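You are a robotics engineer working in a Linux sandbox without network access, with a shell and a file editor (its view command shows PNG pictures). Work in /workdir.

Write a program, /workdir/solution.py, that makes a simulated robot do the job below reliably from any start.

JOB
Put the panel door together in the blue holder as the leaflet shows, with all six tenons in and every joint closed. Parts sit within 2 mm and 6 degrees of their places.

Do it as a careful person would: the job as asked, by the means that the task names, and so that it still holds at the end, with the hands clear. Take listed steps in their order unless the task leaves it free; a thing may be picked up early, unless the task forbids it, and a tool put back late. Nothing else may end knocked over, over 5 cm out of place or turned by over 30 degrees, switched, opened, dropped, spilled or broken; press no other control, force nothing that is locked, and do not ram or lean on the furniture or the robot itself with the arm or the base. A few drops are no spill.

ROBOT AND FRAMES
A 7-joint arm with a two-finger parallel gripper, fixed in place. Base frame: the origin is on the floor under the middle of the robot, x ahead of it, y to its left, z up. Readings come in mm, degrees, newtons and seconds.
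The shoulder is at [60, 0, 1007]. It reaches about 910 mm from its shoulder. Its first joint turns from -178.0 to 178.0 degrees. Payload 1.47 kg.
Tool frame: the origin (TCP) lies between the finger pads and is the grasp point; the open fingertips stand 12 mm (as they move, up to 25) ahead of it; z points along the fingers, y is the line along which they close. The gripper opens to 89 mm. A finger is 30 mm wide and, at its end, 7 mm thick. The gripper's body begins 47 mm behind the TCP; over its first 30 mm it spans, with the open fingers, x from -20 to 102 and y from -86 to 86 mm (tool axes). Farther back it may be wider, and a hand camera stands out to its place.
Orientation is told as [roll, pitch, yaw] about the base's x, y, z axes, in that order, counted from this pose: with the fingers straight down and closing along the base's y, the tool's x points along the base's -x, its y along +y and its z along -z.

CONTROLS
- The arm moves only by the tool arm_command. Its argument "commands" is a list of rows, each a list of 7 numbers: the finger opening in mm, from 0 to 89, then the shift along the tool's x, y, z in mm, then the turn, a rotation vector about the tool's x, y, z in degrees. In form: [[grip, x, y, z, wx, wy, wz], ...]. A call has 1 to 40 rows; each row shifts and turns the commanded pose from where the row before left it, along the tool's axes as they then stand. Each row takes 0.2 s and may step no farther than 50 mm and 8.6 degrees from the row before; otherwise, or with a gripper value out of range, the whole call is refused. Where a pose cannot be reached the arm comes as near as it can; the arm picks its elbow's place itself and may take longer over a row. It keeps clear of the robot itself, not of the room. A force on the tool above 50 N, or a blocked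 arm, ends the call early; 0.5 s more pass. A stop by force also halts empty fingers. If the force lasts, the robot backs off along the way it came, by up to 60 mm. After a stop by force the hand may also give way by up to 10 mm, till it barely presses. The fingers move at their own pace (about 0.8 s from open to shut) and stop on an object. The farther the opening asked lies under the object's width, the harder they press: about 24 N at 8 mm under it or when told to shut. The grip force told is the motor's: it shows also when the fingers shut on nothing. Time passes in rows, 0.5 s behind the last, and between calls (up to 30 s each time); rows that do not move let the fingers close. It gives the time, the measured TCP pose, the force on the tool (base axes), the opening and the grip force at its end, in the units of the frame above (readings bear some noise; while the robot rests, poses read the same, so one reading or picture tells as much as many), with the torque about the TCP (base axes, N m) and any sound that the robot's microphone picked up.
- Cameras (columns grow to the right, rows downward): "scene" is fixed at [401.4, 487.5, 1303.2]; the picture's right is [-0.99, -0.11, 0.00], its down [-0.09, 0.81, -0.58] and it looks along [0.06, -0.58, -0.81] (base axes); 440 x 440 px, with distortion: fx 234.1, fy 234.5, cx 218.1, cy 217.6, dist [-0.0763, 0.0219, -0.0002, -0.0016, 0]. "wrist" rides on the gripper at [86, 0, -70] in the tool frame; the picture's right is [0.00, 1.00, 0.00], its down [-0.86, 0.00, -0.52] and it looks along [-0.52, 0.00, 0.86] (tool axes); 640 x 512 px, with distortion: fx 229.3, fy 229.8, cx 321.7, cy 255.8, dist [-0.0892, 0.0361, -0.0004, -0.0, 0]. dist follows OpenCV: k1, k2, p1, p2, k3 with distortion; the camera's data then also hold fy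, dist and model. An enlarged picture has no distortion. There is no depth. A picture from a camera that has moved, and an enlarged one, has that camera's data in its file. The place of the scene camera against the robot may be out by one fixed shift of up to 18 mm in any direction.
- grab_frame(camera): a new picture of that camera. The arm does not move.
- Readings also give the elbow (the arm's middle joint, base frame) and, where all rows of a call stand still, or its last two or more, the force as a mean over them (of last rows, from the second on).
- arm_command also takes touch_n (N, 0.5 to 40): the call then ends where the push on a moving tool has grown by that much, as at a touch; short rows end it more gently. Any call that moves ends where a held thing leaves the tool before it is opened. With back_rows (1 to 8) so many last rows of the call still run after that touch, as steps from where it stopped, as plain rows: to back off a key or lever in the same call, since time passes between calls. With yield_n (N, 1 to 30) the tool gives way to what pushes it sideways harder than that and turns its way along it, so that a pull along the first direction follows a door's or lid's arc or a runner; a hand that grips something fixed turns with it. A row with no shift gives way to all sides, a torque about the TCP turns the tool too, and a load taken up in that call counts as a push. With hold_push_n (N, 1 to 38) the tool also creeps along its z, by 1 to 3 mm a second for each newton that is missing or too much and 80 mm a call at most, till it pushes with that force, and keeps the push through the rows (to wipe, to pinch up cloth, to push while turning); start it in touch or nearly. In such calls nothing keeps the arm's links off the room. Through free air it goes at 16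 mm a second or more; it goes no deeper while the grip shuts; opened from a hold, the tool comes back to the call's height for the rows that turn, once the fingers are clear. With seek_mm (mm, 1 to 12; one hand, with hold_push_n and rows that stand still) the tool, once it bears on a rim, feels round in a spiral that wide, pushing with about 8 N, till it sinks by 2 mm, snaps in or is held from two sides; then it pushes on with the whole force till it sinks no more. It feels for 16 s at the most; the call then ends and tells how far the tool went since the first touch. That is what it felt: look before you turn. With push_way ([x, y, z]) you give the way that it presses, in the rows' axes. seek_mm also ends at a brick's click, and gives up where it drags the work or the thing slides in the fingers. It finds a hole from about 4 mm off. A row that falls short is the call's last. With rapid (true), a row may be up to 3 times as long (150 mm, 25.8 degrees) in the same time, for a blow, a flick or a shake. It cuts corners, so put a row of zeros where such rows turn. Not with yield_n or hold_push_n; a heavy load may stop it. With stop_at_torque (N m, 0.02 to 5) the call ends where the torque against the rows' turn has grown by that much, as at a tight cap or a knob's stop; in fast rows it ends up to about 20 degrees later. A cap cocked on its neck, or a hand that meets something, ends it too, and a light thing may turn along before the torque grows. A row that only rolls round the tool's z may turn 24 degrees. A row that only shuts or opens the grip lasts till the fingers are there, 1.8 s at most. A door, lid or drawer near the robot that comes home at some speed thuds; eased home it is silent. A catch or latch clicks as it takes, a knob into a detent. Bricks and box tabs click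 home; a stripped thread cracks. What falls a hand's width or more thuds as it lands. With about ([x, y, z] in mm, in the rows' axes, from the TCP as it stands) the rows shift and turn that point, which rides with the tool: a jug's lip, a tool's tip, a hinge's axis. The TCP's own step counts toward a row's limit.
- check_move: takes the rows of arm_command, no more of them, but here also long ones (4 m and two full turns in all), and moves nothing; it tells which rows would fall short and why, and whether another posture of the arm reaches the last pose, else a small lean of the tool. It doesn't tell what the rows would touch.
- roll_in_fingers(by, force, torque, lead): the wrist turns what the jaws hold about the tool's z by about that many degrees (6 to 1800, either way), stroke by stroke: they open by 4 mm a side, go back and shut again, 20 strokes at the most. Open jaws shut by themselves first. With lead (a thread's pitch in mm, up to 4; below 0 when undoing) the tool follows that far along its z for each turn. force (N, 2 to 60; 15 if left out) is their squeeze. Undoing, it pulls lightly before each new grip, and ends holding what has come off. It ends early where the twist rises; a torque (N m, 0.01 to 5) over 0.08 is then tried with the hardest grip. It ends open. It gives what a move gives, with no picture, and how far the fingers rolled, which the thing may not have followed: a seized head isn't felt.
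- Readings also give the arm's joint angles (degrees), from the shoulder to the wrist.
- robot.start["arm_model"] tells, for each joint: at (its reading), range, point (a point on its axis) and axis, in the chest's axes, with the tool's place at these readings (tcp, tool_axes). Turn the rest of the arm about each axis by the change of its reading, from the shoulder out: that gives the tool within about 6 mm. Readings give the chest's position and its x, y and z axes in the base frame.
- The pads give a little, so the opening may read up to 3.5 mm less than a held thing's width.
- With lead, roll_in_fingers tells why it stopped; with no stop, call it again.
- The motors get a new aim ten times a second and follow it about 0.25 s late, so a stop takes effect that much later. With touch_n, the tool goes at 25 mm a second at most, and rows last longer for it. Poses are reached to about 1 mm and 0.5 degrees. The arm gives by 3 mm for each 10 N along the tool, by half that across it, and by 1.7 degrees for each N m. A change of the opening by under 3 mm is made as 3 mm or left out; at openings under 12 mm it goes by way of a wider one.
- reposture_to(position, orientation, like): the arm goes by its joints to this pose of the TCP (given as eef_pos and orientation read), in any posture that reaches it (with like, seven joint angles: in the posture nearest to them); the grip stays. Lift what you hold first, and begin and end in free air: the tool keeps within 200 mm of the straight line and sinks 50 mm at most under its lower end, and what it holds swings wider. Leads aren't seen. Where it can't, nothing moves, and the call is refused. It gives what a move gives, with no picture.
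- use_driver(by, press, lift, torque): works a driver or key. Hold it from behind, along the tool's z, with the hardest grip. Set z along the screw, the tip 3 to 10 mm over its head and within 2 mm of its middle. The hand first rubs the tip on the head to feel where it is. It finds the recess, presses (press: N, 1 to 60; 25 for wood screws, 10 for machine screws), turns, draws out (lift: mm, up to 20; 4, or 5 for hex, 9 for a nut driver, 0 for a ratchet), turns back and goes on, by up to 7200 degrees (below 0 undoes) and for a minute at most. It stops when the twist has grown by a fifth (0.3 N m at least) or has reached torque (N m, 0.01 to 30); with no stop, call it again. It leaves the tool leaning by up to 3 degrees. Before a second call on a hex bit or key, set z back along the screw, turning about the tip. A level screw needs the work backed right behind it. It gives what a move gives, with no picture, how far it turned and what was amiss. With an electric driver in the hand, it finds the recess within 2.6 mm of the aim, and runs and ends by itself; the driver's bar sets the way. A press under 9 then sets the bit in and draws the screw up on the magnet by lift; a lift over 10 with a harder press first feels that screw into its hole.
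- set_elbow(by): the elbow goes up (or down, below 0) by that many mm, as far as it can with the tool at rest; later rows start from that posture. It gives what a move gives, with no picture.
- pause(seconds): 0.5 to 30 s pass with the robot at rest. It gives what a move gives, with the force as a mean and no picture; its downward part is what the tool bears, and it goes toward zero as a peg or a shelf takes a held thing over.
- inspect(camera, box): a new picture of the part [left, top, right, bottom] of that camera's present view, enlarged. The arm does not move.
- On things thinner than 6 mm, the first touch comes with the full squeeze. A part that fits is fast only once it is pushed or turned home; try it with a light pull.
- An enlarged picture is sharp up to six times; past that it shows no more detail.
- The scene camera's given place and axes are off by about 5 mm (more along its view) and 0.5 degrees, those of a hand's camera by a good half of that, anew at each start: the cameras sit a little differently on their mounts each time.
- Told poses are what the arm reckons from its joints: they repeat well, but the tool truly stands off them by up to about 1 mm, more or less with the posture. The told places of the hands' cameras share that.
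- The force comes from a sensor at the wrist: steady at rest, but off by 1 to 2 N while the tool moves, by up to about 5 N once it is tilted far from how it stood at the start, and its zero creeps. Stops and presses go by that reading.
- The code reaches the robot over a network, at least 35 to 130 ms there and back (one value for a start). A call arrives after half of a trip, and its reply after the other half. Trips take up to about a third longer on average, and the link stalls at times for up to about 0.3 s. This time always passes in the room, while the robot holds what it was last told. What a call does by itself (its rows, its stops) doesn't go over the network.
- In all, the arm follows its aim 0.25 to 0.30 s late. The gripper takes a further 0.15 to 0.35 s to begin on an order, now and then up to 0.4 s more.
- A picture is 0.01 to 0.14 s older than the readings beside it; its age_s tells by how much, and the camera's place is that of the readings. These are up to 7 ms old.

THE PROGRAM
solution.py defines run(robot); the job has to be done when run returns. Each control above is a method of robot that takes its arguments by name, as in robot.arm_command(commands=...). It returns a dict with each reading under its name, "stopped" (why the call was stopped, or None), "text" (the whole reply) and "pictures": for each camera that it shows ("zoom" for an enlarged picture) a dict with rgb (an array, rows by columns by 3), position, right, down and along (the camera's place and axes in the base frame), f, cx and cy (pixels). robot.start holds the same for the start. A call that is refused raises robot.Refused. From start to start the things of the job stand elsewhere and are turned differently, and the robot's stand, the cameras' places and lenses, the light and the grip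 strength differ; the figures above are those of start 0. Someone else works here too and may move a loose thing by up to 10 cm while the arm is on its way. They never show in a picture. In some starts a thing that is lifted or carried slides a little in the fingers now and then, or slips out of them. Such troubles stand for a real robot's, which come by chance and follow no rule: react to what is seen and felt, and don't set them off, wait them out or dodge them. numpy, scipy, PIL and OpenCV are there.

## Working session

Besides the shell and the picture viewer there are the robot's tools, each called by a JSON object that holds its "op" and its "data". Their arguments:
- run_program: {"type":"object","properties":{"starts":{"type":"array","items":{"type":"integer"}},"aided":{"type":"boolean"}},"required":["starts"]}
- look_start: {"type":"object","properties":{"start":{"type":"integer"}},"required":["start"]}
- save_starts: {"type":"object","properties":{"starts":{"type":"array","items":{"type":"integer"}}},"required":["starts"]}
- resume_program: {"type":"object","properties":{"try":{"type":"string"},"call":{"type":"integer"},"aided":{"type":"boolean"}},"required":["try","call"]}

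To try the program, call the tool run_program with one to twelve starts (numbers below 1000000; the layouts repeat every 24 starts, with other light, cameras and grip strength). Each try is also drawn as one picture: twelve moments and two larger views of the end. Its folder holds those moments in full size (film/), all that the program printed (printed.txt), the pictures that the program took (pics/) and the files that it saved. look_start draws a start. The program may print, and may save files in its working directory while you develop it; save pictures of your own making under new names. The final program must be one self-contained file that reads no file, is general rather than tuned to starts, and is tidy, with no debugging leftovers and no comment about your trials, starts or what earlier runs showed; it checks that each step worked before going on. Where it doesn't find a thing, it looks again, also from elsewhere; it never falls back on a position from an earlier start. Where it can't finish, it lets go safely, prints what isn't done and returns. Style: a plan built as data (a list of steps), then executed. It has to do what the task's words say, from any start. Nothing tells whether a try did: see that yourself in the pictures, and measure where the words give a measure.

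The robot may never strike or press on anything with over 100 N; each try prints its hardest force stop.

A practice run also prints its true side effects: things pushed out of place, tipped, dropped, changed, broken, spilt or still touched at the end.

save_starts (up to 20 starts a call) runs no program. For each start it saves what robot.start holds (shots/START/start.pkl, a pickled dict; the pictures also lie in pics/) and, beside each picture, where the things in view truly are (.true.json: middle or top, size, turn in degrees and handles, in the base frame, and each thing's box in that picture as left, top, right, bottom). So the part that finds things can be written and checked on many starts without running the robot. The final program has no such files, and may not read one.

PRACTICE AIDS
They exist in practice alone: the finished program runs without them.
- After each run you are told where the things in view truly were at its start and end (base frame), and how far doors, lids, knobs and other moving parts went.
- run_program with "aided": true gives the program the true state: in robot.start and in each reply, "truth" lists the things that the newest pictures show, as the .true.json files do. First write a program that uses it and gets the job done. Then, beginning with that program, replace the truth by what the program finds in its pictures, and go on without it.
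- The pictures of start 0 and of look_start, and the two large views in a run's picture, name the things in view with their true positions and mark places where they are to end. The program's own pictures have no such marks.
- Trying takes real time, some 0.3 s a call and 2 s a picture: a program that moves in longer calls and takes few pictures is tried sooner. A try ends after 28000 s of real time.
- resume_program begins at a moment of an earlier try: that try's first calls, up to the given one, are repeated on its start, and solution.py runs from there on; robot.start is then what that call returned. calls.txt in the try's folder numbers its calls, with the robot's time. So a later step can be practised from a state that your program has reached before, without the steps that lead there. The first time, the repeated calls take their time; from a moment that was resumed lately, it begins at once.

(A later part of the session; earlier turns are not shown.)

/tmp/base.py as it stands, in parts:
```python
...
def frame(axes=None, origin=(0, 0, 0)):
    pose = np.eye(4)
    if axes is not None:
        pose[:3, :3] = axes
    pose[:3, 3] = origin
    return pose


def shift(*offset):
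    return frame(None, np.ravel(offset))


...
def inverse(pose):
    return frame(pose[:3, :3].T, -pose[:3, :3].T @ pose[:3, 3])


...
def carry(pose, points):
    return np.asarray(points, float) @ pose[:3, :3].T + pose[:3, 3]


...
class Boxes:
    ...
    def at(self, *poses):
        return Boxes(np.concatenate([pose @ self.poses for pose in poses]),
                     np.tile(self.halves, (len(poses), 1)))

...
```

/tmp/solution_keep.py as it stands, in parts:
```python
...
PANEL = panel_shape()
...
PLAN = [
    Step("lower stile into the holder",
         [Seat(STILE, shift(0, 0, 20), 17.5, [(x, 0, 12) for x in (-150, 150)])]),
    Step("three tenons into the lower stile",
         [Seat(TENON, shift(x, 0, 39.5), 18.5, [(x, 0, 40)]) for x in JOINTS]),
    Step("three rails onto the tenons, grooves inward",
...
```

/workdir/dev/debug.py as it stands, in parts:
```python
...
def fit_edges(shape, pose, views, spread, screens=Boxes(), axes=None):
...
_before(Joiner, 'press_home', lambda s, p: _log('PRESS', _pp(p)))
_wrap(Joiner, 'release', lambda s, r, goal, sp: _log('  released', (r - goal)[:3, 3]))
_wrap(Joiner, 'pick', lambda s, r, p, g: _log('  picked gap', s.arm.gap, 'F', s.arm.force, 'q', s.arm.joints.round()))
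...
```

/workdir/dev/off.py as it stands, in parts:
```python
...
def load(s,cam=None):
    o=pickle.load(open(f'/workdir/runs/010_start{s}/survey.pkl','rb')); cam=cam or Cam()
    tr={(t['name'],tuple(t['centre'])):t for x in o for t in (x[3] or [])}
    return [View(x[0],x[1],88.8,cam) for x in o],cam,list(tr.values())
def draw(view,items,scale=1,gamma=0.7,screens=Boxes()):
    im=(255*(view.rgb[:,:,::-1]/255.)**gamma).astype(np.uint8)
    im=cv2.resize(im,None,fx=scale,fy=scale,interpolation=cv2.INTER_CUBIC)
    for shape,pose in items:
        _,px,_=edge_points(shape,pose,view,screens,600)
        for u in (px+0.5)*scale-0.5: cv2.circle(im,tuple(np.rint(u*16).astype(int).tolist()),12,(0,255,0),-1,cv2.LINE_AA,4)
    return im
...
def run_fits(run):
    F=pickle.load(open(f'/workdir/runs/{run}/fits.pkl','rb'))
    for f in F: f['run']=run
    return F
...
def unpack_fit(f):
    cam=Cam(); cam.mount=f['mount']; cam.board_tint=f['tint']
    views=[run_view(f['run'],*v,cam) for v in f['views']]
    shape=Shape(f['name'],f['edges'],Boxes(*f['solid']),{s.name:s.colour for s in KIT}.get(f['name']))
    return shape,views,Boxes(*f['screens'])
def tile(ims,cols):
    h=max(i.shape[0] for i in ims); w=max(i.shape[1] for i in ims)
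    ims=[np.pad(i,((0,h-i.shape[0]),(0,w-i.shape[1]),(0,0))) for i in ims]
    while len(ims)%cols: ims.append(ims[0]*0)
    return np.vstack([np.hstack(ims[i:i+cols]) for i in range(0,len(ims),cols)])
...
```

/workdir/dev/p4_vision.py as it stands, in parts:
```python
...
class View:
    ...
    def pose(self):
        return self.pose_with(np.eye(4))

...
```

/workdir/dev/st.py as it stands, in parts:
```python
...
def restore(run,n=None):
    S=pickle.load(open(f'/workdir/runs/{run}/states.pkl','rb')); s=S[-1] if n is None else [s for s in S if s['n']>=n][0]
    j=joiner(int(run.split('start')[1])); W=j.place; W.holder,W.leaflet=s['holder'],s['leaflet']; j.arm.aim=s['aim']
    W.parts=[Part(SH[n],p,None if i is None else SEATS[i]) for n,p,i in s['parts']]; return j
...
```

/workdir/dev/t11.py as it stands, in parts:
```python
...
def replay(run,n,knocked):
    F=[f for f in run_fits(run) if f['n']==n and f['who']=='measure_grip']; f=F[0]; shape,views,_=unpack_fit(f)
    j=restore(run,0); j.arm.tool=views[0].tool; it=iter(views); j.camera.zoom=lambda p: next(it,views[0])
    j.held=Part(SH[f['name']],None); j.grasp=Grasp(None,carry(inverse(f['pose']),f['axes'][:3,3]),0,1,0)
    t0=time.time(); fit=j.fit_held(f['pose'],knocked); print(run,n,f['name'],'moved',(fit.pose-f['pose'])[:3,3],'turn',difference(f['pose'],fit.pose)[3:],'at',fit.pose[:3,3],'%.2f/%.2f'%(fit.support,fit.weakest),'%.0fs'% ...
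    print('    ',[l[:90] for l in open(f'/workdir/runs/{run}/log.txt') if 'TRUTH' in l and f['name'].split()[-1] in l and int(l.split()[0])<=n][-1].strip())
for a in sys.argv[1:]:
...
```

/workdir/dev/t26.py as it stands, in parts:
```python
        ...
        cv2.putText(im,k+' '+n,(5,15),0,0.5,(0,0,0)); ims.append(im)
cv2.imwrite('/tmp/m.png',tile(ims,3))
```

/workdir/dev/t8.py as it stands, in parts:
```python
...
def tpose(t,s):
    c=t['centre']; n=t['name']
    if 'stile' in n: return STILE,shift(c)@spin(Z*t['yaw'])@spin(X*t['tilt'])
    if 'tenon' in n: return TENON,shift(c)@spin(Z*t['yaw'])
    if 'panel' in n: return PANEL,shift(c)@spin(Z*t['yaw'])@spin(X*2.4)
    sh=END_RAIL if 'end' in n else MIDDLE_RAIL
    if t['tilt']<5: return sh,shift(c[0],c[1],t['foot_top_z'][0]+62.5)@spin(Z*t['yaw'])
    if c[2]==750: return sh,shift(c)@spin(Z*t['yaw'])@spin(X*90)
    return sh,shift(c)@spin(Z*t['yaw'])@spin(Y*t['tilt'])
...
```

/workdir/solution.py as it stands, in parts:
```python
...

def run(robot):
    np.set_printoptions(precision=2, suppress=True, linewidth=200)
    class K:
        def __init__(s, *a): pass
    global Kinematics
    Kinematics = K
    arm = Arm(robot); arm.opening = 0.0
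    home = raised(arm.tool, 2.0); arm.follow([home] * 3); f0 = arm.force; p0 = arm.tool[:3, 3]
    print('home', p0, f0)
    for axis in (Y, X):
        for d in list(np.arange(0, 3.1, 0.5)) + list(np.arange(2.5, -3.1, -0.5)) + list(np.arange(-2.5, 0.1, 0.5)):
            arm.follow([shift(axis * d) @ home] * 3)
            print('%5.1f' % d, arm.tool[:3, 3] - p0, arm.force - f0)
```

{"op": "resume_program", "data": {"try": "032_start163", "call": 67}}

```text
start 163: the program crashed; ended at 140 s after 0 calls; force stops 0; side effects: dr stile is still touched; picture: runs/033_start163/film.png
truly, at the start (base frame, mm): door stile middle [510.0, 80.0, 769.0], turned -90.0 degrees; door stile middle [435.0, 80.0, 769.0], turned -90.0 degrees; end rail middle [682.0, 223.0, 811.0], turned -42.0 degrees; middle rail middle [736.0, 441.0, 802.0], turned 107.0 degrees; end rail middle [652.0, 435.0, 811.0], turned 107.0 degrees; loose tenon middle [420.0, 415.0, 767.0], turned -90.0 degrees; loose tenon middle [420.0, 365.0, 767.0], turned -90.0 degrees; loose tenon middle [420.0, 315.0, 767.0], turned -90.0 degrees; loose tenon middle [475.0, 415.0, 767.0], turned -90.0 degrees; loose tenon middle [475.0, 365.0, 767.0], turned -90.0 degrees; loose tenon middle [475.0, 315.0, 767.0], turned -90.0 degrees; door panel middle [482.0, -220.0, 818.0], turned -90.0 degrees; door panel middle [582.0, -220.0, 818.0], turned -90.0 degrees; door holder middle [605.0, 80.0, 763.0], turned -90.0 degrees; door parts board middle [545.0, 80.0, 755.0], turned -90.0 degrees
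truly, at the end (base frame, mm): door stile middle [605.0, 79.0, 779.0], turned -90.0 degrees; door stile middle [435.0, 80.0, 769.0], turned -90.0 degrees; end rail middle [682.0, 223.0, 811.0], turned -42.0 degrees; middle rail middle [736.0, 441.0, 802.0], turned 107.0 degrees; end rail middle [652.0, 435.0, 811.0], turned 107.0 degrees; loose tenon middle [420.0, 415.0, 767.0], turned -90.0 degrees; loose tenon middle [420.0, 365.0, 767.0], turned -90.0 degrees; loose tenon middle [420.0, 315.0, 767.0], turned -90.0 degrees; loose tenon middle [475.0, 415.0, 767.0], turned -90.0 degrees; loose tenon middle [475.0, 365.0, 767.0], turned -90.0 degrees; loose tenon middle [475.0, 315.0, 767.0], turned -90.0 degrees; door panel middle [482.0, -220.0, 818.0], turned -90.0 degrees; door panel middle [582.0, -220.0, 818.0], turned -90.0 degrees; door holder middle [605.0, 80.0, 763.0], turned -90.0 degrees; door parts board middle [545.0, 80.0, 755.0], turned -90.0 degrees; door leaflet middle [851.0, 64.0, 873.0], turned -95.0 degrees
Traceback (most recent call last):
  File "solution.py", line 385, in run
    home = raised(arm.tool, 2.0); arm.follow([home] * 3); f0 = arm.force; p0 = arm.tool[:3, 3]
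           ^^^^^^
NameError: name 'raised' is not defined
```

```bash
cd /workdir/dev; grep -n -A3 "^def raised" p*.py; sed -i 's/^def run(robot):/def raised(p, h): return shift(Z * h) @ p\n\ndef run(robot):/' ../solution.py; cp ../solution.py /tmp/feel.py
```

```text
p6_plan.py:24:def raised(poses, height):
p6_plan.py-25-    return shift(Z * height) @ poses
p6_plan.py-26-
p6_plan.py-27-
```

{"op": "resume_program", "data": {"try": "032_start163", "call": 67}}

```text
start 163: the program ran to its end; ended at 202 s after 51 calls; force stops 0; side effects: dr stile is still touched; picture: runs/034_start163/film.png
truly, at the start (base frame, mm): door stile middle [510.0, 80.0, 769.0], turned -90.0 degrees; door stile middle [435.0, 80.0, 769.0], turned -90.0 degrees; end rail middle [682.0, 223.0, 811.0], turned -42.0 degrees; middle rail middle [736.0, 441.0, 802.0], turned 107.0 degrees; end rail middle [652.0, 435.0, 811.0], turned 107.0 degrees; loose tenon middle [420.0, 415.0, 767.0], turned -90.0 degrees; loose tenon middle [420.0, 365.0, 767.0], turned -90.0 degrees; loose tenon middle [420.0, 315.0, 767.0], turned -90.0 degrees; loose tenon middle [475.0, 415.0, 767.0], turned -90.0 degrees; loose tenon middle [475.0, 365.0, 767.0], turned -90.0 degrees; loose tenon middle [475.0, 315.0, 767.0], turned -90.0 degrees; door panel middle [482.0, -220.0, 818.0], turned -90.0 degrees; door panel middle [582.0, -220.0, 818.0], turned -90.0 degrees; door holder middle [605.0, 80.0, 763.0], turned -90.0 degrees; door parts board middle [545.0, 80.0, 755.0], turned -90.0 degrees
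truly, at the end (base frame, mm): door stile middle [604.0, 79.0, 781.0], turned -90.0 degrees; door stile middle [435.0, 80.0, 769.0], turned -90.0 degrees; end rail middle [682.0, 223.0, 811.0], turned -42.0 degrees; middle rail middle [736.0, 441.0, 802.0], turned 107.0 degrees; end rail middle [652.0, 435.0, 811.0], turned 107.0 degrees; loose tenon middle [420.0, 415.0, 767.0], turned -90.0 degrees; loose tenon middle [420.0, 365.0, 767.0], turned -90.0 degrees; loose tenon middle [420.0, 315.0, 767.0], turned -90.0 degrees; loose tenon middle [475.0, 415.0, 767.0], turned -90.0 degrees; loose tenon middle [475.0, 365.0, 767.0], turned -90.0 degrees; loose tenon middle [475.0, 315.0, 767.0], turned -90.0 degrees; door panel middle [482.0, -220.0, 818.0], turned -90.0 degrees; door panel middle [582.0, -220.0, 818.0], turned -90.0 degrees; door holder middle [605.0, 80.0, 763.0], turned -90.0 degrees; door parts board middle [545.0, 80.0, 755.0], turned -90.0 degrees; door leaflet middle [851.0, 64.0, 873.0], turned -95.0 degrees
home [605.3  77.9 795.8] [ 0.4 -0.2 -2.4]
  0.0 [0.1 0.  0. ] [ 0.2  0.3 -0.1]
  0.5 [0.1 0.  0. ] [-0.1  0.2 -0.3]
  1.0 [0.4 0.9 0.5] [-0.3  0.5  0.5]
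  1.5 [0.4 0.9 0.6] [0.  0.4 0.2]
  2.0 [0.2 1.4 0.3] [ 0.  -2.4  1.1]
  2.5 [0.2 1.4 0.3] [ 0.1 -2.4  1.1]
  3.0 [0.  1.6 0.5] [ 0.7 -2.8  0.8]
  2.5 [0.5 1.6 0.1] [ 0.  -3.1  1.5]
  2.0 [0.5 1.6 0.1] [-0.2 -2.6  1.5]
  1.5 [0.4 1.6 0. ] [ 0.3 -1.4  1.2]
  1.0 [ 0.2  1.4 -0.3] [ 0.2 -0.8  0.8]
  0.5 [-0.3  0.6  0.2] [-0.1 -0.1  0.6]
  0.0 [-0.2  0.6  0.2] [-0.3  0.1  0.5]
 -0.5 [ 0.4 -0.1 -0.1] [0.  1.7 0.3]
 -1.0 [ 0.4 -0.1 -0.1] [0.  2.  0.3]
 -1.5 [ 0.5 -0.2  0.2] [0.  3.4 0. ]
 -2.0 [ 0.5 -0.2  0.2] [0.1 3.2 0.2]
 -2.5 [ 0.3 -0.2  0. ] [0.3 4.  0.8]
 -3.0 [ 0.3 -0.2  0. ] [0.1 4.1 0.6]
 -2.5 [ 0.3 -0.3  0. ] [-0.1  4.   0.7]
 -2.0 [ 0.3 -0.3 -0.1] [0.  4.2 0.8]
 -1.5 [ 0.4 -0.3  0.2] [ 0.1  3.2 -0.2]
 -1.0 [ 0.1 -0.3 -0.2] [0.6 2.5 0.4]
 -0.5 [ 0.1 -0.3  0.2] [ 0.2  1.  -0.1]
  0.0 [ 0.1 -0.3  0.3] [-0.3  0.3  0.2]
  0.0 [ 0.1 -0.3  0.3] [-0.3  0.3  0.5]
  0.5 [0.5 0.6 0. ] [0.  0.3 0.4]
  1.0 [0.8 0.4 0.3] [-1.6  0.5  0.2]
  1.5 [0.8 0.3 0.3] [-2.1  1.  -0.1]
  2.0 [0.8 0.3 0.3] [-2.1  1.2  0. ]
  2.5 [ 0.9  0.3 -0.1] [-6.1  0.3  2. ]
  3.0 [ 1.   0.3 -0.1] [-5.5  0.5  0.8]
  2.5 [ 1.   0.3 -0.1] [-5.6  0.6  0.9]
  2.0 [1.  0.1 0. ] [-2.9  1.1  0. ]
  1.5 [1.  0.1 0. ] [-2.9  1.2 -0.2]
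  1.0 [ 0.9 -0.3  0.4] [-0.7  0.1  0.3]
  0.5 [0.8 0.  0.4] [0.2 0.4 0.5]
  0.0 [0.8 0.  0.3] [0.3 0.3 0.4]
 -0.5 [ 0.1  0.8 -0.1] [0.1 0.  0.4]
 -1.0 [-0.3 -0.3  0.5] [ 0.7 -0.2  0.4]
 -1.5 [-0.3 -0.2  0.3] [ 2.5 -0.9  0.4]
 -2.0 [-0.3 -0.2  0.3] [ 2.5 -0.7  0.4]
 -2.5 [-0.4 -0.2  0.4] [ 5.   0.2 -0.5]
 -3.0 [-0.5 -0.2  0.4] [ 4.9 -0.2 -0.4]
 -2.5 [-0.5 -0.2  0.4] [ 4.9  0.2 -0.4]
 -2.0 [-0.4 -0.1  0.3] [ 2.6 -0.7  0.8]
 -1.5 [-0.4 -0.1  0.3] [ 2.4 -0.5  0.9]
 -1.0 [-0.5 -0.1  0.3] [ 2.6 -0.8  0.7]
 -0.5 [-0.4  0.1  0. ] [0.6 0.2 0.1]
  0.0 [-0.4  0.1  0.2] [0.1 0.2 0.3]
```

```bash
cd /workdir/dev; export PYTHONPATH=.:$PYTHONPATH; cat > t27.py <<'E'
from st import *
import re
runs=sorted(os.path.basename(r) for r in glob.glob('/workdir/runs/%s_*'%sys.argv[1]))
def vec(s): return np.array(s.split(),float)
rows=[]
for run in runs:
    st=int(run.split('start')[1]); S=pickle.load(open(f'/workdir/runs/{run}/states.pkl','rb')); H=S[0]['holder']
    tr=[t for f in glob.glob(f'/workdir/shots/{st%24}/pics/*.true.json') for t in json.load(open(f))['things'] if t['name']=='door holder']
    truth=np.r_[tr[0]['centre'][:2],tr[0]['foot_top_z'][0]+10] if tr else np.full(3,np.nan)
    L=open(f'/workdir/runs/{run}/log.txt').read().split(' FIT ')[1:]
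    d={}
    for b in L:
        if 'released' not in b: continue
        name=b.split('@')[0].split()[-1]
        b=b[:b.index('released')+40]
        low=re.findall(r'lower: above (\S+)',b); g=re.findall(r'measure_grip [a-z ]+\[[^\]]*\] \[([^\]]*)\]',b); m=re.findall(r'measure_mouth assembly \[[^\]]*\] \[([^\]]*)\]',b)
        rel=vec(re.findall(r'released \[([^\]]*)\]',b)[0])
        d.setdefault(name,[]).append((float(low[-1]),vec(g[0])[0],vec(g[0])[2],np.mean([vec(x)[2] for x in m]) if m else np.nan,rel[2]))
    row=np.r_[H[:3,3]-truth,*[np.median(d[k],0) for k in ('stile','rail','panel')]]
    rows.append(row); print(run[4:],row[:3],row[3:8],row[8:13],row[13:])
rows=np.array(rows); print('columns: holder err | felt above, grip x, grip z, mouth z, released z  for stile, rail, panel'); print(np.nanmean(rows,0)); print(np.nanstd(rows,0))
E
python t27.py '03[012]'
```

```text
start120 [nan nan nan] [ 0.47 -0.16  0.47  0.08  0.71] [-0.44  0.52 -0.14 -0.02  0.6 ] [ 0.28 -1.03 -0.24  0.12  2.14]Traceback (most recent call last):
  File "/workdir/dev/t27.py", line 19, in <module>
    row=np.r_[H[:3,3]-truth,*[np.median(d[k],0) for k in ('stile','rail','panel')]]
                                        ~^^^
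KeyError: 'panel'
```

```bash
cd /workdir/dev; export PYTHONPATH=.:$PYTHONPATH; python - <<'E'
import json,glob
for s in range(24):
    seen={}
    for f in glob.glob(f'/workdir/shots/{s}/pics/*.true.json'):
        for t in json.load(open(f))['things']:
            if t['name'] in('door holder','door parts board','loose tenon'): seen[t['name']]=(t['centre'],t['foot_top_z'],t['size'])
    print(s,seen.get('door holder'),seen.get('door parts board'))
E
sed -i "s/np.median(d\[k\],0)/np.median(d.get(k,[[np.nan]*5]),0)/" t27.py; python t27.py '03[012]'
```

```text
0 None None
1 ([705.0, 80.0, 763.0], [749.0, 777.0], [370.0, 80.0, 28.0]) ([645.0, 80.0, 755.0], [740.0, 771.0], [780.0, 330.0, 31.0])
2 ([555.0, -20.0, 763.0], [749.0, 777.0], [370.0, 80.0, 28.0]) ([495.0, -20.0, 755.0], [740.0, 771.0], [780.0, 330.0, 31.0])
3 ([605.0, 30.0, 763.0], [749.0, 777.0], [370.0, 80.0, 28.0]) ([545.0, 30.0, 755.0], [740.0, 771.0], [780.0, 330.0, 31.0])
4 ([555.0, 180.0, 763.0], [749.0, 777.0], [370.0, 80.0, 28.0]) ([495.0, 180.0, 755.0], [740.0, 771.0], [780.0, 330.0, 31.0])
5 ([605.0, 80.0, 763.0], [749.0, 777.0], [370.0, 80.0, 28.0]) ([545.0, 80.0, 755.0], [740.0, 771.0], [780.0, 330.0, 31.0])
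6 ([655.0, 30.0, 763.0], [749.0, 777.0], [370.0, 80.0, 28.0]) ([595.0, 30.0, 755.0], [740.0, 771.0], [780.0, 330.0, 31.0])
7 ([655.0, 80.0, 763.0], [749.0, 777.0], [370.0, 80.0, 28.0]) ([595.0, 80.0, 755.0], [740.0, 771.0], [780.0, 330.0, 31.0])
8 None ([645.0, 80.0, 755.0], [740.0, 771.0], [780.0, 330.0, 31.0])
9 ([655.0, -20.0, 763.0], [749.0, 777.0], [370.0, 80.0, 28.0]) ([595.0, -20.0, 755.0], [740.0, 771.0], [780.0, 330.0, 31.0])
10 ([555.0, 130.0, 763.0], [749.0, 777.0], [370.0, 80.0, 28.0]) ([495.0, 130.0, 755.0], [740.0, 771.0], [780.0, 330.0, 31.0])
11 ([655.0, 130.0, 763.0], [749.0, 777.0], [370.0, 80.0, 28.0]) ([595.0, 130.0, 755.0], [740.0, 771.0], [780.0, 330.0, 31.0])
12 ([605.0, 30.0, 763.0], [749.0, 777.0], [370.0, 80.0, 28.0]) ([545.0, 30.0, 755.0], [740.0, 771.0], [780.0, 330.0, 31.0])
13 ([555.0, 130.0, 763.0], [749.0, 777.0], [370.0, 80.0, 28.0]) ([495.0, 130.0, 755.0], [740.0, 771.0], [780.0, 330.0, 31.0])
14 None ([595.0, 30.0, 755.0], [740.0, 771.0], [780.0, 330.0, 31.0])
15 ([555.0, -20.0, 763.0], [749.0, 777.0], [370.0, 80.0, 28.0]) ([495.0, -20.0, 755.0], [740.0, 771.0], [780.0, 330.0, 31.0])
16 None None
17 ([655.0, -20.0, 763.0], [749.0, 777.0], [370.0, 80.0, 28.0]) ([595.0, -20.0, 755.0], [740.0, 771.0], [780.0, 330.0, 31.0])
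18 ([655.0, -20.0, 763.0], [749.0, 777.0], [370.0, 80.0, 28.0]) ([595.0, -20.0, 755.0], [740.0, 771.0], [780.0, 330.0, 31.0])
19 ([605.0, 80.0, 763.0], [749.0, 777.0], [370.0, 80.0, 28.0]) ([545.0, 80.0, 755.0], [740.0, 771.0], [780.0, 330.0, 31.0])
20 ([605.0, 30.0, 763.0], [749.0, 777.0], [370.0, 80.0, 28.0]) ([545.0, 30.0, 755.0], [740.0, 771.0], [780.0, 330.0, 31.0])
21 ([555.0, 130.0, 763.0], [749.0, 777.0], [370.0, 80.0, 28.0]) ([495.0, 130.0, 755.0], [740.0, 771.0], [780.0, 330.0, 31.0])
22 None None
23 None ([545.0, 180.0, 755.0], [740.0, 771.0], [780.0, 330.0, 31.0])
start120 [nan nan nan] [ 0.47 -0.16  0.47  0.08  0.71] [-0.44  0.52 -0.14 -0.02  0.6 ] [ 0.28 -1.03 -0.24  0.12  2.14]
start121 [ 1.04  1.61 -0.19] [ 0.27  0.04  0.24 -0.24  0.44] [-0.08  0.35  0.08 -0.03 -0.03] [nan nan nan nan nan]
start122 [ 0.7   0.47 -0.19] [ 0.29 -0.01  0.12 -0.13  0.14] [ 0.14  0.01  0.02  0.13 -0.28] [ 1.18 -0.47  0.77  0.03  2.11]
start123 [ 0.09  0.69 -0.98] [ 0.4  -0.18  0.28 -0.1   0.22] [ 0.21 -0.28 -0.01  0.07  0.46] [ 1.13 -0.46  0.49 -0.06  1.49]
start124 [ 0.37  1.21 -0.23] [ 0.36 -0.2   0.24 -0.05  0.32] [ 0.13 -0.47  0.06  0.06 -0.22] [ 0.99 -0.7   0.76  0.05  1.92]
start125 [ 0.92 -0.16 -0.85] [ 0.39 -0.09  0.38 -0.1   0.43] [0.53 0.18 1.   0.04 0.05] [ 1.55 -0.24  1.32  0.01  1.77]
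start126 [0.33 0.57 0.27] [ 0.29 -0.09  0.24 -0.03  0.4 ] [-0.03 -0.25  0.02  0.03  0.25] [ 1.22 -0.14  0.67 -0.08  1.59]
start127 [ 0.02 -0.09 -0.54] [ 0.19 -0.07  0.14 -0.06  0.16] [-0.06 -0.4  -0.06  0.09 -0.42] [ 1.29 -0.29 -1.38  0.    2.33]
start128 [nan nan nan] [ 0.73  0.1   0.22 -0.2   0.01] [-0.45  0.56 -0.42  0.09  0.18] [-0.24  0.09 -0.54 -0.02  1.73]
start129 [0.77 1.2  0.47] [ 0.7  -0.16  0.13 -0.27  0.08] [ 0.01  1.17 -0.02  0.04 -0.03] [ 1.15 -0.51  0.42 -0.06  0.94]
start130 [ 0.45  1.02 -0.3 ] [ 0.42 -0.15  0.28 -0.07  0.48] [ 0.15 -0.36  0.39  0.08  0.23] [ 1.15 -0.71  0.72  0.02  1.92]
start131 [0.93 1.5  0.56] [ 0.22 -0.06  0.28  0.14  0.42] [0.42 0.24 0.5  0.11 0.48] [ 1.3  -0.17  0.92  0.06  2.22]
start132 [ 0.34  1.44 -0.27] [ 0.52  0.01  0.28  0.07 -0.15] [ 0.29 -0.15  0.34  0.15  0.47] [ 1.42 -0.52  1.29  0.05  3.26]
start133 [1.17 1.04 0.15] [ 0.15 -0.19  0.11  0.07  0.42] [0.32 0.02 0.13 0.09 0.2 ] [ 1.18 -0.02 -6.82  0.05  1.9 ]
start134 [nan nan nan] [ 0.23  0.04 -0.07 -0.14  0.27] [-0.02 -0.37  0.09  0.01 -0.16] [ 1.04 -0.35  0.48 -0.05  2.03]
start135 [1.5  0.31 0.25] [ 0.54 -0.1   0.16 -0.12  0.26] [0.02 0.62 0.04 0.04 0.08] [ 1.04 -0.39 -1.83 -0.07  2.2 ]
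start136 [nan nan nan] [ 0.13 -0.32  0.04  0.03  0.28] [0.28 0.04 0.14 0.09 0.76] [1.39 0.1  1.14 0.06 2.33]
start137 [0.52 0.29 0.  ] [ 0.44 -0.17  0.08 -0.14  0.17] [0.29 0.11 0.06 0.08 1.37] [ 1.37 -0.49  0.79 -0.07  2.14]
start138 [ 0.12 -0.09 -0.66] [ 0.49 -0.31  0.09 -0.08  0.14] [0.31 1.02 0.4  0.04 0.05] [ 1.25 -0.97  1.   -0.09  1.56]
start139 [ 0.39  2.1  -0.2 ] [ 0.52 -0.27  0.15 -0.05  0.26] [-0.22 -0.6   0.12 -0.01  0.33] [1.36 0.62 0.86 0.04 1.89]
start140 [ 0.56  0.13 -0.52] [ 0.55  0.07  0.35 -0.07  0.49] [ 0.32  0.27  0.48  0.23 -0.06] [ 1.2   0.11  0.62 -0.03  2.07]
start141 [ 0.12  0.38 -0.71] [ 0.66 -0.28 -0.4   0.23  0.52] [ 0.5   0.6  -1.94  0.15  1.03] [ 1.84  0.9  -3.63  0.11  1.77]
start142 [nan nan nan] [ 0.72 -0.06  0.33 -0.18  0.22] [-0.04  0.09  0.18  0.1   0.13] [ 1.19  0.54  0.74 -0.02  2.26]
start145 [ 0.11  1.38 -0.14] [ 0.68  0.07 -2.14 -0.02  0.55] [-0.24  0.88  0.8   0.07  0.48] [ 0.01 -1.61 -0.94  0.03  1.69]
start143 [nan nan nan] [ 0.15 -0.07  0.39  0.15  0.24] [ 0.2  -0.07 -0.01  0.13  0.54] [ 1.31 -0.12  0.99  0.12  2.47]
start144 [nan nan nan] [ 0.39 -0.18  0.14 -0.18  0.22] [ 0.41  0.19  0.3   0.1  -0.27] [ 0.41  0.42 -0.15 -0.11  1.65]
start146 [ 0.21  0.35 -0.52] [ 0.16 -0.23  0.07 -0.15  0.09] [ 0.05 -0.31 -0.03  0.13 -0.29] [ 0.98 -0.84 -1.47 -0.01  2.16]
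start147 [ 0.11  0.97 -0.58] [ 0.73 -0.21  0.38 -0.06  0.28] [ 0.14 -0.03  0.37  0.12  0.37] [ 1.4  -0.15  0.91 -0.06  2.08]
start148 [-0.63  0.54 -0.34] [ 0.44 -0.49  0.33 -0.03  0.52] [ 0.06 -0.64  0.1   0.04  0.04] [ 1.63 -0.46 -3.69  0.08  1.79]
start149 [ 0.13  0.75 -0.81] [ 0.27 -0.03  0.36  0.15  0.22] [ 0.17 -0.5   0.18  0.07  0.15] [ 1.42 -0.86  1.16  0.04  2.37]
start150 [ 0.03 -0.16 -1.06] [0.76 0.03 0.9  0.   0.11] [ 0.41 -0.49  0.54  0.02  0.2 ] [ 1.4   0.3  -2.17 -0.01  2.28]
start151 [ 0.18  1.23 -0.46] [ 0.74 -0.06  0.26 -0.02  0.59] [ 0.1  -0.07  0.54  0.05 -0.19] [ 1.23 -1.32  0.66  0.01  1.78]
start152 [nan nan nan] [ 0.69 -0.13  0.33 -0.05  0.51] [-0.37  0.35 -0.29  0.05  0.48] [ 0.55 -0.22 -0.04 -0.05  2.04]
start163 [-0.19 -0.24 -0.55] [ 0.35 -0.17  0.29  0.16  0.58] [ 0.44 -0.6   0.5   0.09  0.39] [1.41 0.08 1.14 0.14 3.34]
start164 [ 0.25  0.24 -0.13] [ 0.06 -0.14  0.13 -0.02  0.21] [0.06 0.18 0.29 0.05 0.05] [ 1.21  0.33  0.61 -0.03  1.77]
start169 [ 1.33 -0.55 -0.35] [-0.05 -0.07 -0.23 -0.21  0.21] [-0.17  0.95 -0.23 -0.01  0.13] [-0.99 -0.94 -0.98 -0.08  1.68]
columns: holder err | felt above, grip x, grip z, mouth z, released z  for stile, rail, panel
[ 0.42  0.65 -0.32  0.42 -0.12  0.15 -0.05  0.31  0.11  0.08  0.13  0.07  0.21  1.06 -0.3  -0.15  0.    2.02]
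[0.47 0.65 0.4  0.22 0.13 0.44 0.12 0.19 0.25 0.48 0.45 0.05 0.37 0.55 0.54 1.72 0.06 0.44]
```

```bash
cd /workdir/dev; export PYTHONPATH=.:$PYTHONPATH; cat > t28.py <<'E'
from st import *
import re
runs=sorted(os.path.basename(r) for r in glob.glob('/workdir/runs/%s_*'%sys.argv[1]))
def vec(s): return np.array(s.split(),float)
d={}
for run in runs:
    L=open(f'/workdir/runs/{run}/log.txt').read().split(' FIT ')[1:]
    for b in L:
        if 'released' not in b: continue
        name=b.split('@')[0].split()[-1]; seat=vec(re.findall(r'-> \[([^\]]*)\]',b)[0])
        press='PRESS' in b; b=b[:b.index('released')+40]
        s=re.findall(r'settled \[([^\]]*)\] \[([^\]]*)\] \w+ \[([^\]]*)\]',b)
        rel=vec(re.findall(r'released \[([^\]]*)\]',b)[0])
        d.setdefault((name,seat[2]),[]).append(np.r_[vec(s[-1][0]),vec(s[-1][1]),vec(s[-1][2]),rel,press])
for k,v in d.items(): v=np.array(v); print(k,len(v)); print('  mean',v.mean(0)); print('  std ',v.std(0))
E
python t28.py '032'; grep -n "FIXTURES\|SEATING_TOL\|SIDEWAYS\|settle_at\|centred" p*.py | cut -c1-150
```

```text
('stile', np.float64(20.0)) 12
  mean [ 0.18  0.04  0.02  0.02 -0.03 -0.1  -0.02 -0.03 -0.23 -0.04  0.13  0.5   0.  ]
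  std  [0.29 0.38 0.16 0.1  0.21 0.07 0.85 0.61 0.46 0.33 0.26 0.22 0.  ]
('tenon', np.float64(39.5)) 36
  mean [ 0.07 -0.06  0.01 -0.   -0.03  0.03  0.05 -0.12 -0.08  0.13 -0.09  0.6   0.  ]
  std  [0.31 0.37 0.45 0.14 0.17 0.12 0.28 0.28 0.34 0.36 0.17 0.27 0.  ]
('rail', np.float64(102.5)) 36
  mean [ 0.22 -0.02  0.07  0.02  0.02  0.01  0.26 -0.14  0.09 -0.33  0.08  0.23  0.03]
  std  [0.39 0.31 0.19 0.13 0.16 0.15 0.64 0.57 0.75 0.35 0.29 0.48 0.16]
('panel', np.float64(101.5)) 24
  mean [ 0.42  0.11  0.09  0.02 -0.02 -0.07  0.05 -0.37  0.6   0.13  0.48  2.12  0.88]
  std  [0.39 0.36 0.2  0.13 0.12 0.13 0.63 0.68 1.53 0.14 0.66 0.53 0.33]
('tenon', np.float64(164.5)) 38
  mean [ 0.07  0.04 -0.03 -0.   -0.   -0.03  0.14 -0.28 -0.12 -0.07 -0.01  0.69  0.  ]
  std  [0.35 0.28 0.53 0.15 0.17 0.16 0.31 0.4  0.42 0.28 0.33 0.29 0.  ]
('stile', np.float64(185.0)) 12
  mean [ 0.4  -0.01  0.03 -0.07  0.02  0.02  0.12 -0.09 -0.67  0.09 -0.04  0.13  1.  ]
  std  [0.36 0.27 0.19 0.14 0.06 0.12 0.44 0.43 0.82 0.25 0.08 0.27 0.  ]
p2_arm.py:184:    def settle_at(self, pose, points):
p3_shapes.py:24:def centred(*halves):
p3_shapes.py:45:        return self if self.colour == "pale" else self.only(blocks(centred(self.half)), self.hull)
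p3_shapes.py:84:    spans = centred((10, 2, 16), (9, 3, 16), (8, 4, 16), (8.8, 1.5, 18), (7.5, 2.8, 18))
p3_shapes.py:91:    return Shape("panel", edges, centred((61, 3, 67), (59.8, 1.8, 69)), "pale", [X, Y, Z])
p3_shapes.py:120:STILE = Shape("stile", blocks(centred((170, 10, 20))) + STILE_SLOTS, centred((170, 10, 20)), "brown", [Z])
p3_shapes.py:142:FIXTURES = assembly([(shape, np.eye(4)) for shape in (HOLDER, RACKS, BOARD)])
p5_find.py:6:    wires = np.array(blocks(centred((1, 1, 1))), float)
p5_find.py:41:                    fit = fit_edges(FIXTURES, fit.pose, [view], spread)
p7_look.py:37:        fit = fit_edges(FIXTURES, holder, views, (3, 3, 5, 0.2, 0.1, 0.4, 3, 3, 5, 0.3, 0.3, 0.3))
p7_look.py:46:            fit = fit_edges(FIXTURES, levelled(fit.pose), views,
p7_look.py:369:        floor = min((level for level in LEVELS if level <= BOARD_TOP or FIXTURES.solid.contain([(x, y, level - 1)])[0]),
p8_job.py:10:    The arm drifts aside as it bears; a part that is to be centred is brought back before it is let go.
p8_job.py:21:    centred: bool = True
p8_job.py:35:         [Seat(TENON, shift(x, 0, 39.5), 18.5, [(x, 0, 40)], 5, centred=False) for x in JOINTS]),
p8_job.py:43:         [Seat(TENON, shift(x, 0, 164.5), 18.5, [(x, 0, 165)], 6, centred=False) for x in JOINTS]),
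p8_job.py:51:SEATING_TOLERANCE = 1.5
p8_job.py:55:SIDEWAYS_STIFFNESS = 6.0
p8_job.py:216:        if max(felt - seat.drop, seen) > SEATING_TOLERANCE:
p8_job.py:244:        self.insert(goal, Seat(part.shape, pose, depth, [pose[:3, 3]], slack=np.inf, centred=False), 4)
p8_job.py:355:                self.arm.follow([shift(aside / SIDEWAYS_STIFFNESS) @ self.arm.aim] * 3)
p8_job.py:368:            if self.arm.settle_at(over(aim, 3), mouths) and self.enters(goal, seat):
p8_job.py:371:                    if seat.centred:
p8_job.py:372:                        self.arm.settle_at(over(aim, height - seat.depth), mouths)
p8_job.py:408:            if above > 2 * SEATING_TOLERANCE:
```

```bash
cd /workdir/dev; export PYTHONPATH=.:$PYTHONPATH; python - <<'E'
from st import *
run='032_start163'; F=run_fits(run); ims=[]
for c,who in ((221,'refit'),(227,'measure_grip'),(241,'release')):
    f=[f for f in F if f['n']>=c-3 and f['who']==who and f['name']=='panel'][0]; shape,views,screens=unpack_fit(f)
    for v in views:
        im=draw(v,[(shape,f['result'])],1,screens=screens); cv2.putText(im,'%d %s'%(f['n'],f['who']),(5,15),0,0.5,(0,255,255)); ims.append(im)
cv2.imwrite('/tmp/m.png',tile(ims,3))
E
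```

```text
(no output)
```

View /tmp/m.png

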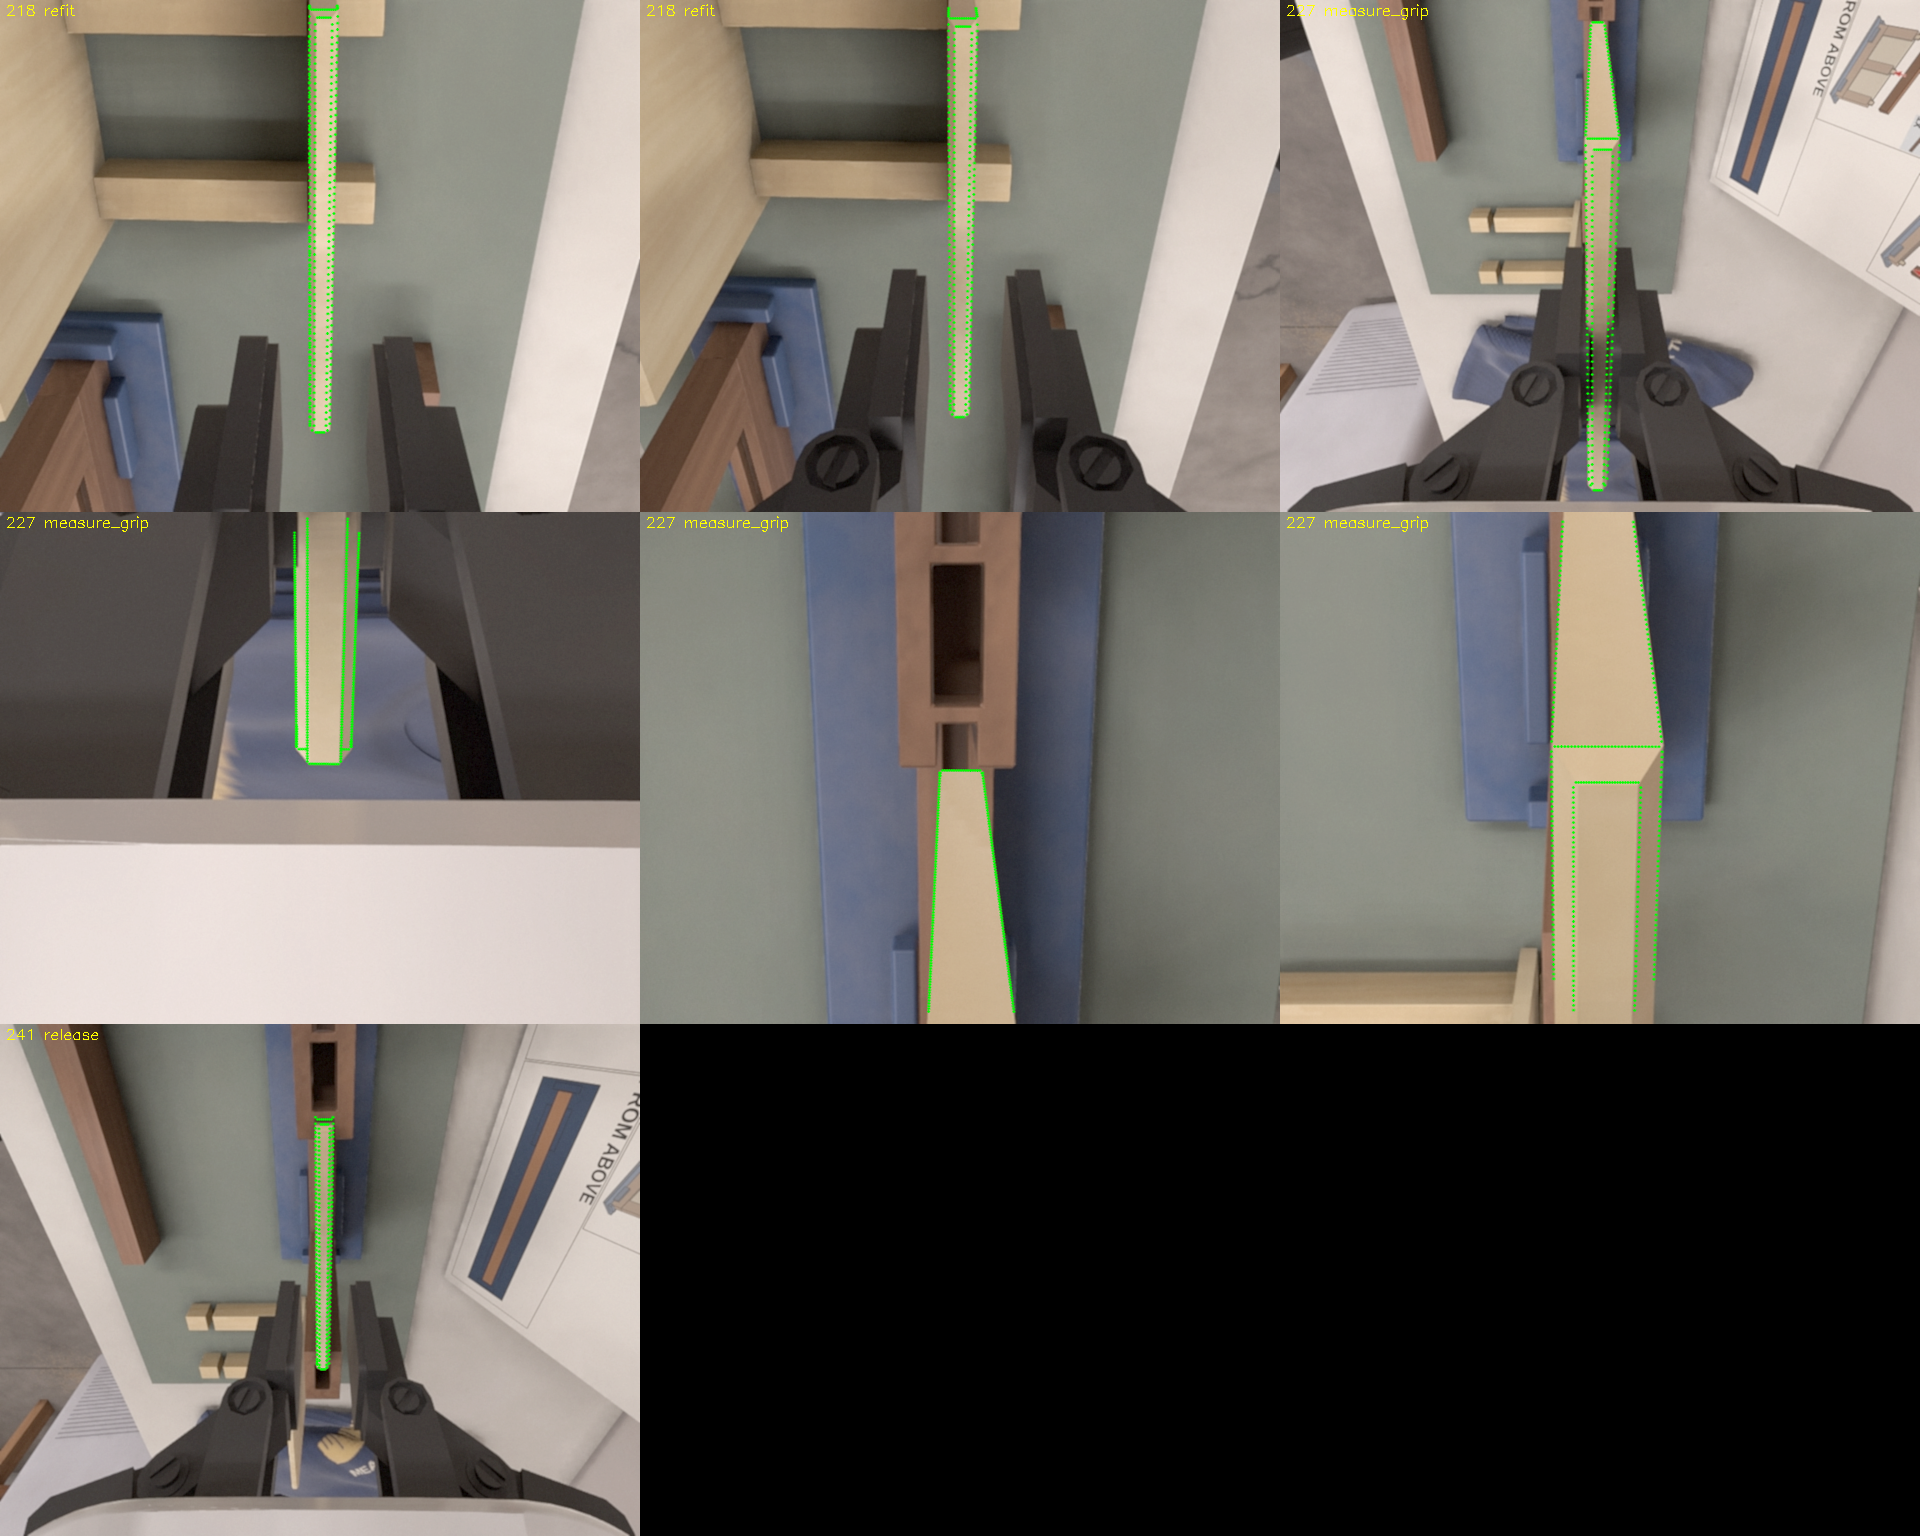

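```bash
cd /workdir/dev; export PYTHONPATH=.:$PYTHONPATH; cat > t29.py <<'E'
from st import *
import re
runs=sorted(os.path.basename(r) for r in glob.glob('/workdir/runs/%s_*'%sys.argv[1]))
allr=[]
for run in runs:
    F=run_fits(run); S=pickle.load(open(f'/workdir/runs/{run}/states.pkl','rb')); H=S[0]['holder']
    side={}; gaps={}
    for f in F:
        if f['who']=='release' and f['name']=='panel':
            x=carry(inverse(H),f['pose'][:3,3])[0]; tool=f['views'][0][1]
            if abs(abs(x)-75)<5: side[np.sign(x)]=np.sign((inverse(H)@tool)[0,0])
        if f['who']!='measure_mouth': continue
        m=carry(inverse(H),f['axes'][:3,3])
        if abs(m[2]-165)>1 or abs(m[0]-round(m[0]/150)*150)>1: continue
        jx=round(m[0]/150)*150
        shape,views,screens=unpack_fit(f); base=f['result']
        seat=[s for s in PLAN[2].seats if abs(s.pose[0,3]-jx)<1][0]; rail=base@seat.pose
        pans={px:base@shift(px,0,102) for px in (-75,75) if abs(px-jx)<80}
        r=fit_edges(seat.shape,rail,views,(1,0.7,0.05,0.02,0.02,0.3),screens+PANEL.solid.at(*pans.values()))
        for px,p in pans.items():
            q=fit_edges(PANEL,p,views,(1.5,0.5,0.05,0.05,0.02,0.1),screens+seat.shape.solid.at(r.pose),frame(H[:3,:3],f['axes'][:3,3]))
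            d=(H[:3,0]@((q.pose@inverse(p)@f['axes'])-(r.pose@inverse(rail)@f['axes']))[:3,3])
            gaps[(px,jx)]=(round(d,2),round(q.support,2),round(q.weakest,2))
    out=[]
    for px in (-75,75):
        g=[v[0] for k,v in gaps.items() if k[0]==px]
        if len(g)==2 and np.sign(px) in side: out.append(-side[np.sign(px)]*np.mean(g))
    allr+=out; print(run[4:],side.values(),np.round(out,2),{k:v[0] for k,v in gaps.items()})
print('away from camera: mean %.2f sd %.2f n %d'%(np.mean(allr),np.std(allr),len(allr)))
E
python t29.py '03[12]' | sed 's/np.float64//g; s/dict_values//'
```

```text
start132 ([(1.0), (-1.0)]) [0.5  0.19] {(-75, 0): (0.69), (75, 0): (-0.31), (75, 150): (-0.07), (-75, -150): (0.32)}
start133 ([(-1.0), (-1.0)]) [-1.28 -0.02] {(75, 150): (2.81), (-75, 0): (0.5), (75, 0): (-2.85), (-75, -150): (-3.07)}
start134 ([(1.0), (-1.0)]) [-1.12  0.16] {(-75, 0): (0.78), (75, 0): (-0.18), (75, 150): (-0.15), (-75, -150): (-3.02)}
start135 ([(-1.0), (1.0)]) [0.67 0.62] {(-75, 0): (0.73), (75, 0): (-0.96), (75, 150): (-0.28), (-75, -150): (0.61)}
start136 ([(-1.0), (-1.0)]) [-1.04 -0.96] {(-75, 0): (0.52), (75, 0): (-2.28), (75, 150): (0.36), (-75, -150): (-2.6)}
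start137 ([(-1.0), (1.0)]) [0.22 0.4 ] {(-75, 0): (0.55), (75, 0): (-0.84), (75, 150): (0.04), (-75, -150): (-0.12)}
start138 ([(-1.0), (1.0)]) [-0.57  0.41] {(-75, 0): (-0.45), (75, 0): (-0.57), (-75, -150): (-0.69), (75, 150): (-0.25)}
start139 ([(-1.0), (-1.0)]) [ 0.94 -1.47] {(-75, 0): (0.92), (75, 0): (-2.79), (75, 150): (-0.15), (-75, -150): (0.95)}
start140 ([(1.0), (-1.0)]) [0.18 0.27] {(-75, 0): (0.92), (75, 0): (-0.15), (75, 150): (-0.39), (-75, -150): (-0.57)}
start141 ([(-1.0), (-1.0)]) [-1.01 -0.05] {(-75, 0): (0.6), (75, 0): (-0.14), (75, 150): (0.05), (-75, -150): (-2.62)}
start142 ([(-1.0), (-1.0)]) [0.51 0.62] {(75, 150): (0.72), (-75, 0): (0.6), (75, 0): (0.51), (-75, -150): (0.42)}
start145 ([(-1.0), (-1.0)]) [-0.65  0.21] {(-75, -150): (-2.05), (-75, 0): (0.74), (75, 0): (-2.63), (75, 150): (3.05)}
start143 ([(-1.0), (-1.0)]) [-1.07 -1.12] {(-75, 0): (0.48), (75, 0): (-2.51), (75, 150): (0.27), (-75, -150): (-2.62)}
start144 ([(1.0), (1.0)]) [1.78 1.64] {(-75, -150): (-2.73), (-75, 0): (-0.82), (75, 0): (-2.97), (75, 150): (-0.32)}
start146 ([(-1.0), (1.0)]) [-0.71  0.3 ] {(-75, 0): (-0.36), (75, 0): (-0.65), (-75, -150): (-1.06), (75, 150): (0.05)}
start147 ([(1.0), (-1.0)]) [0.47 1.98] {(-75, 0): (0.96), (75, 0): (-3.57), (75, 150): (-0.39), (-75, -150): (-0.02)}
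start148 ([(-1.0), (-1.0)]) [-0.78 -0.75] {(-75, 0): (0.35), (75, 0): (-2.3), (75, 150): (0.8), (-75, -150): (-1.91)}
start149 ([(-1.0), (-1.0)]) [-0.9  -1.46] {(-75, 0): (0.65), (75, 0): (-2.88), (75, 150): (-0.04), (-75, -150): (-2.44)}
start150 ([(1.0), (-1.0)]) [0.15 1.67] {(-75, 0): (0.38), (75, 0): (-3.55), (75, 150): (0.21), (-75, -150): (-0.08)}
start151 ([(-1.0), (-1.0)]) [-1.57 -1.74] {(-75, 0): (0.11), (75, 0): (-3.5), (75, 150): (0.02), (-75, -150): (-3.25)}
start152 ([(1.0), (1.0)]) [1.39 1.28] {(-75, -150): (-2.28), (-75, 0): (-0.5), (75, 0): (-2.84), (75, 150): (0.28)}
start163 ([(-1.0), (-1.0)]) [-0.7  -0.93] {(75, 150): (0.5), (-75, 0): (1.06), (75, 0): (-2.36), (-75, -150): (-2.46)}
start164 ([(1.0), (-1.0)]) [0.62 1.13] {(-75, 0): (0.99), (75, 0): (-2.78), (75, 150): (0.51), (-75, -150): (0.25)}
start169 ([(-1.0), (-1.0)]) [-1.23 -0.68] {(-75, -150): (-2.31), (-75, 0): (-0.15), (75, 0): (-1.87), (75, 150): (0.51)}
away from camera: mean -0.07 sd 0.98 n 48
```

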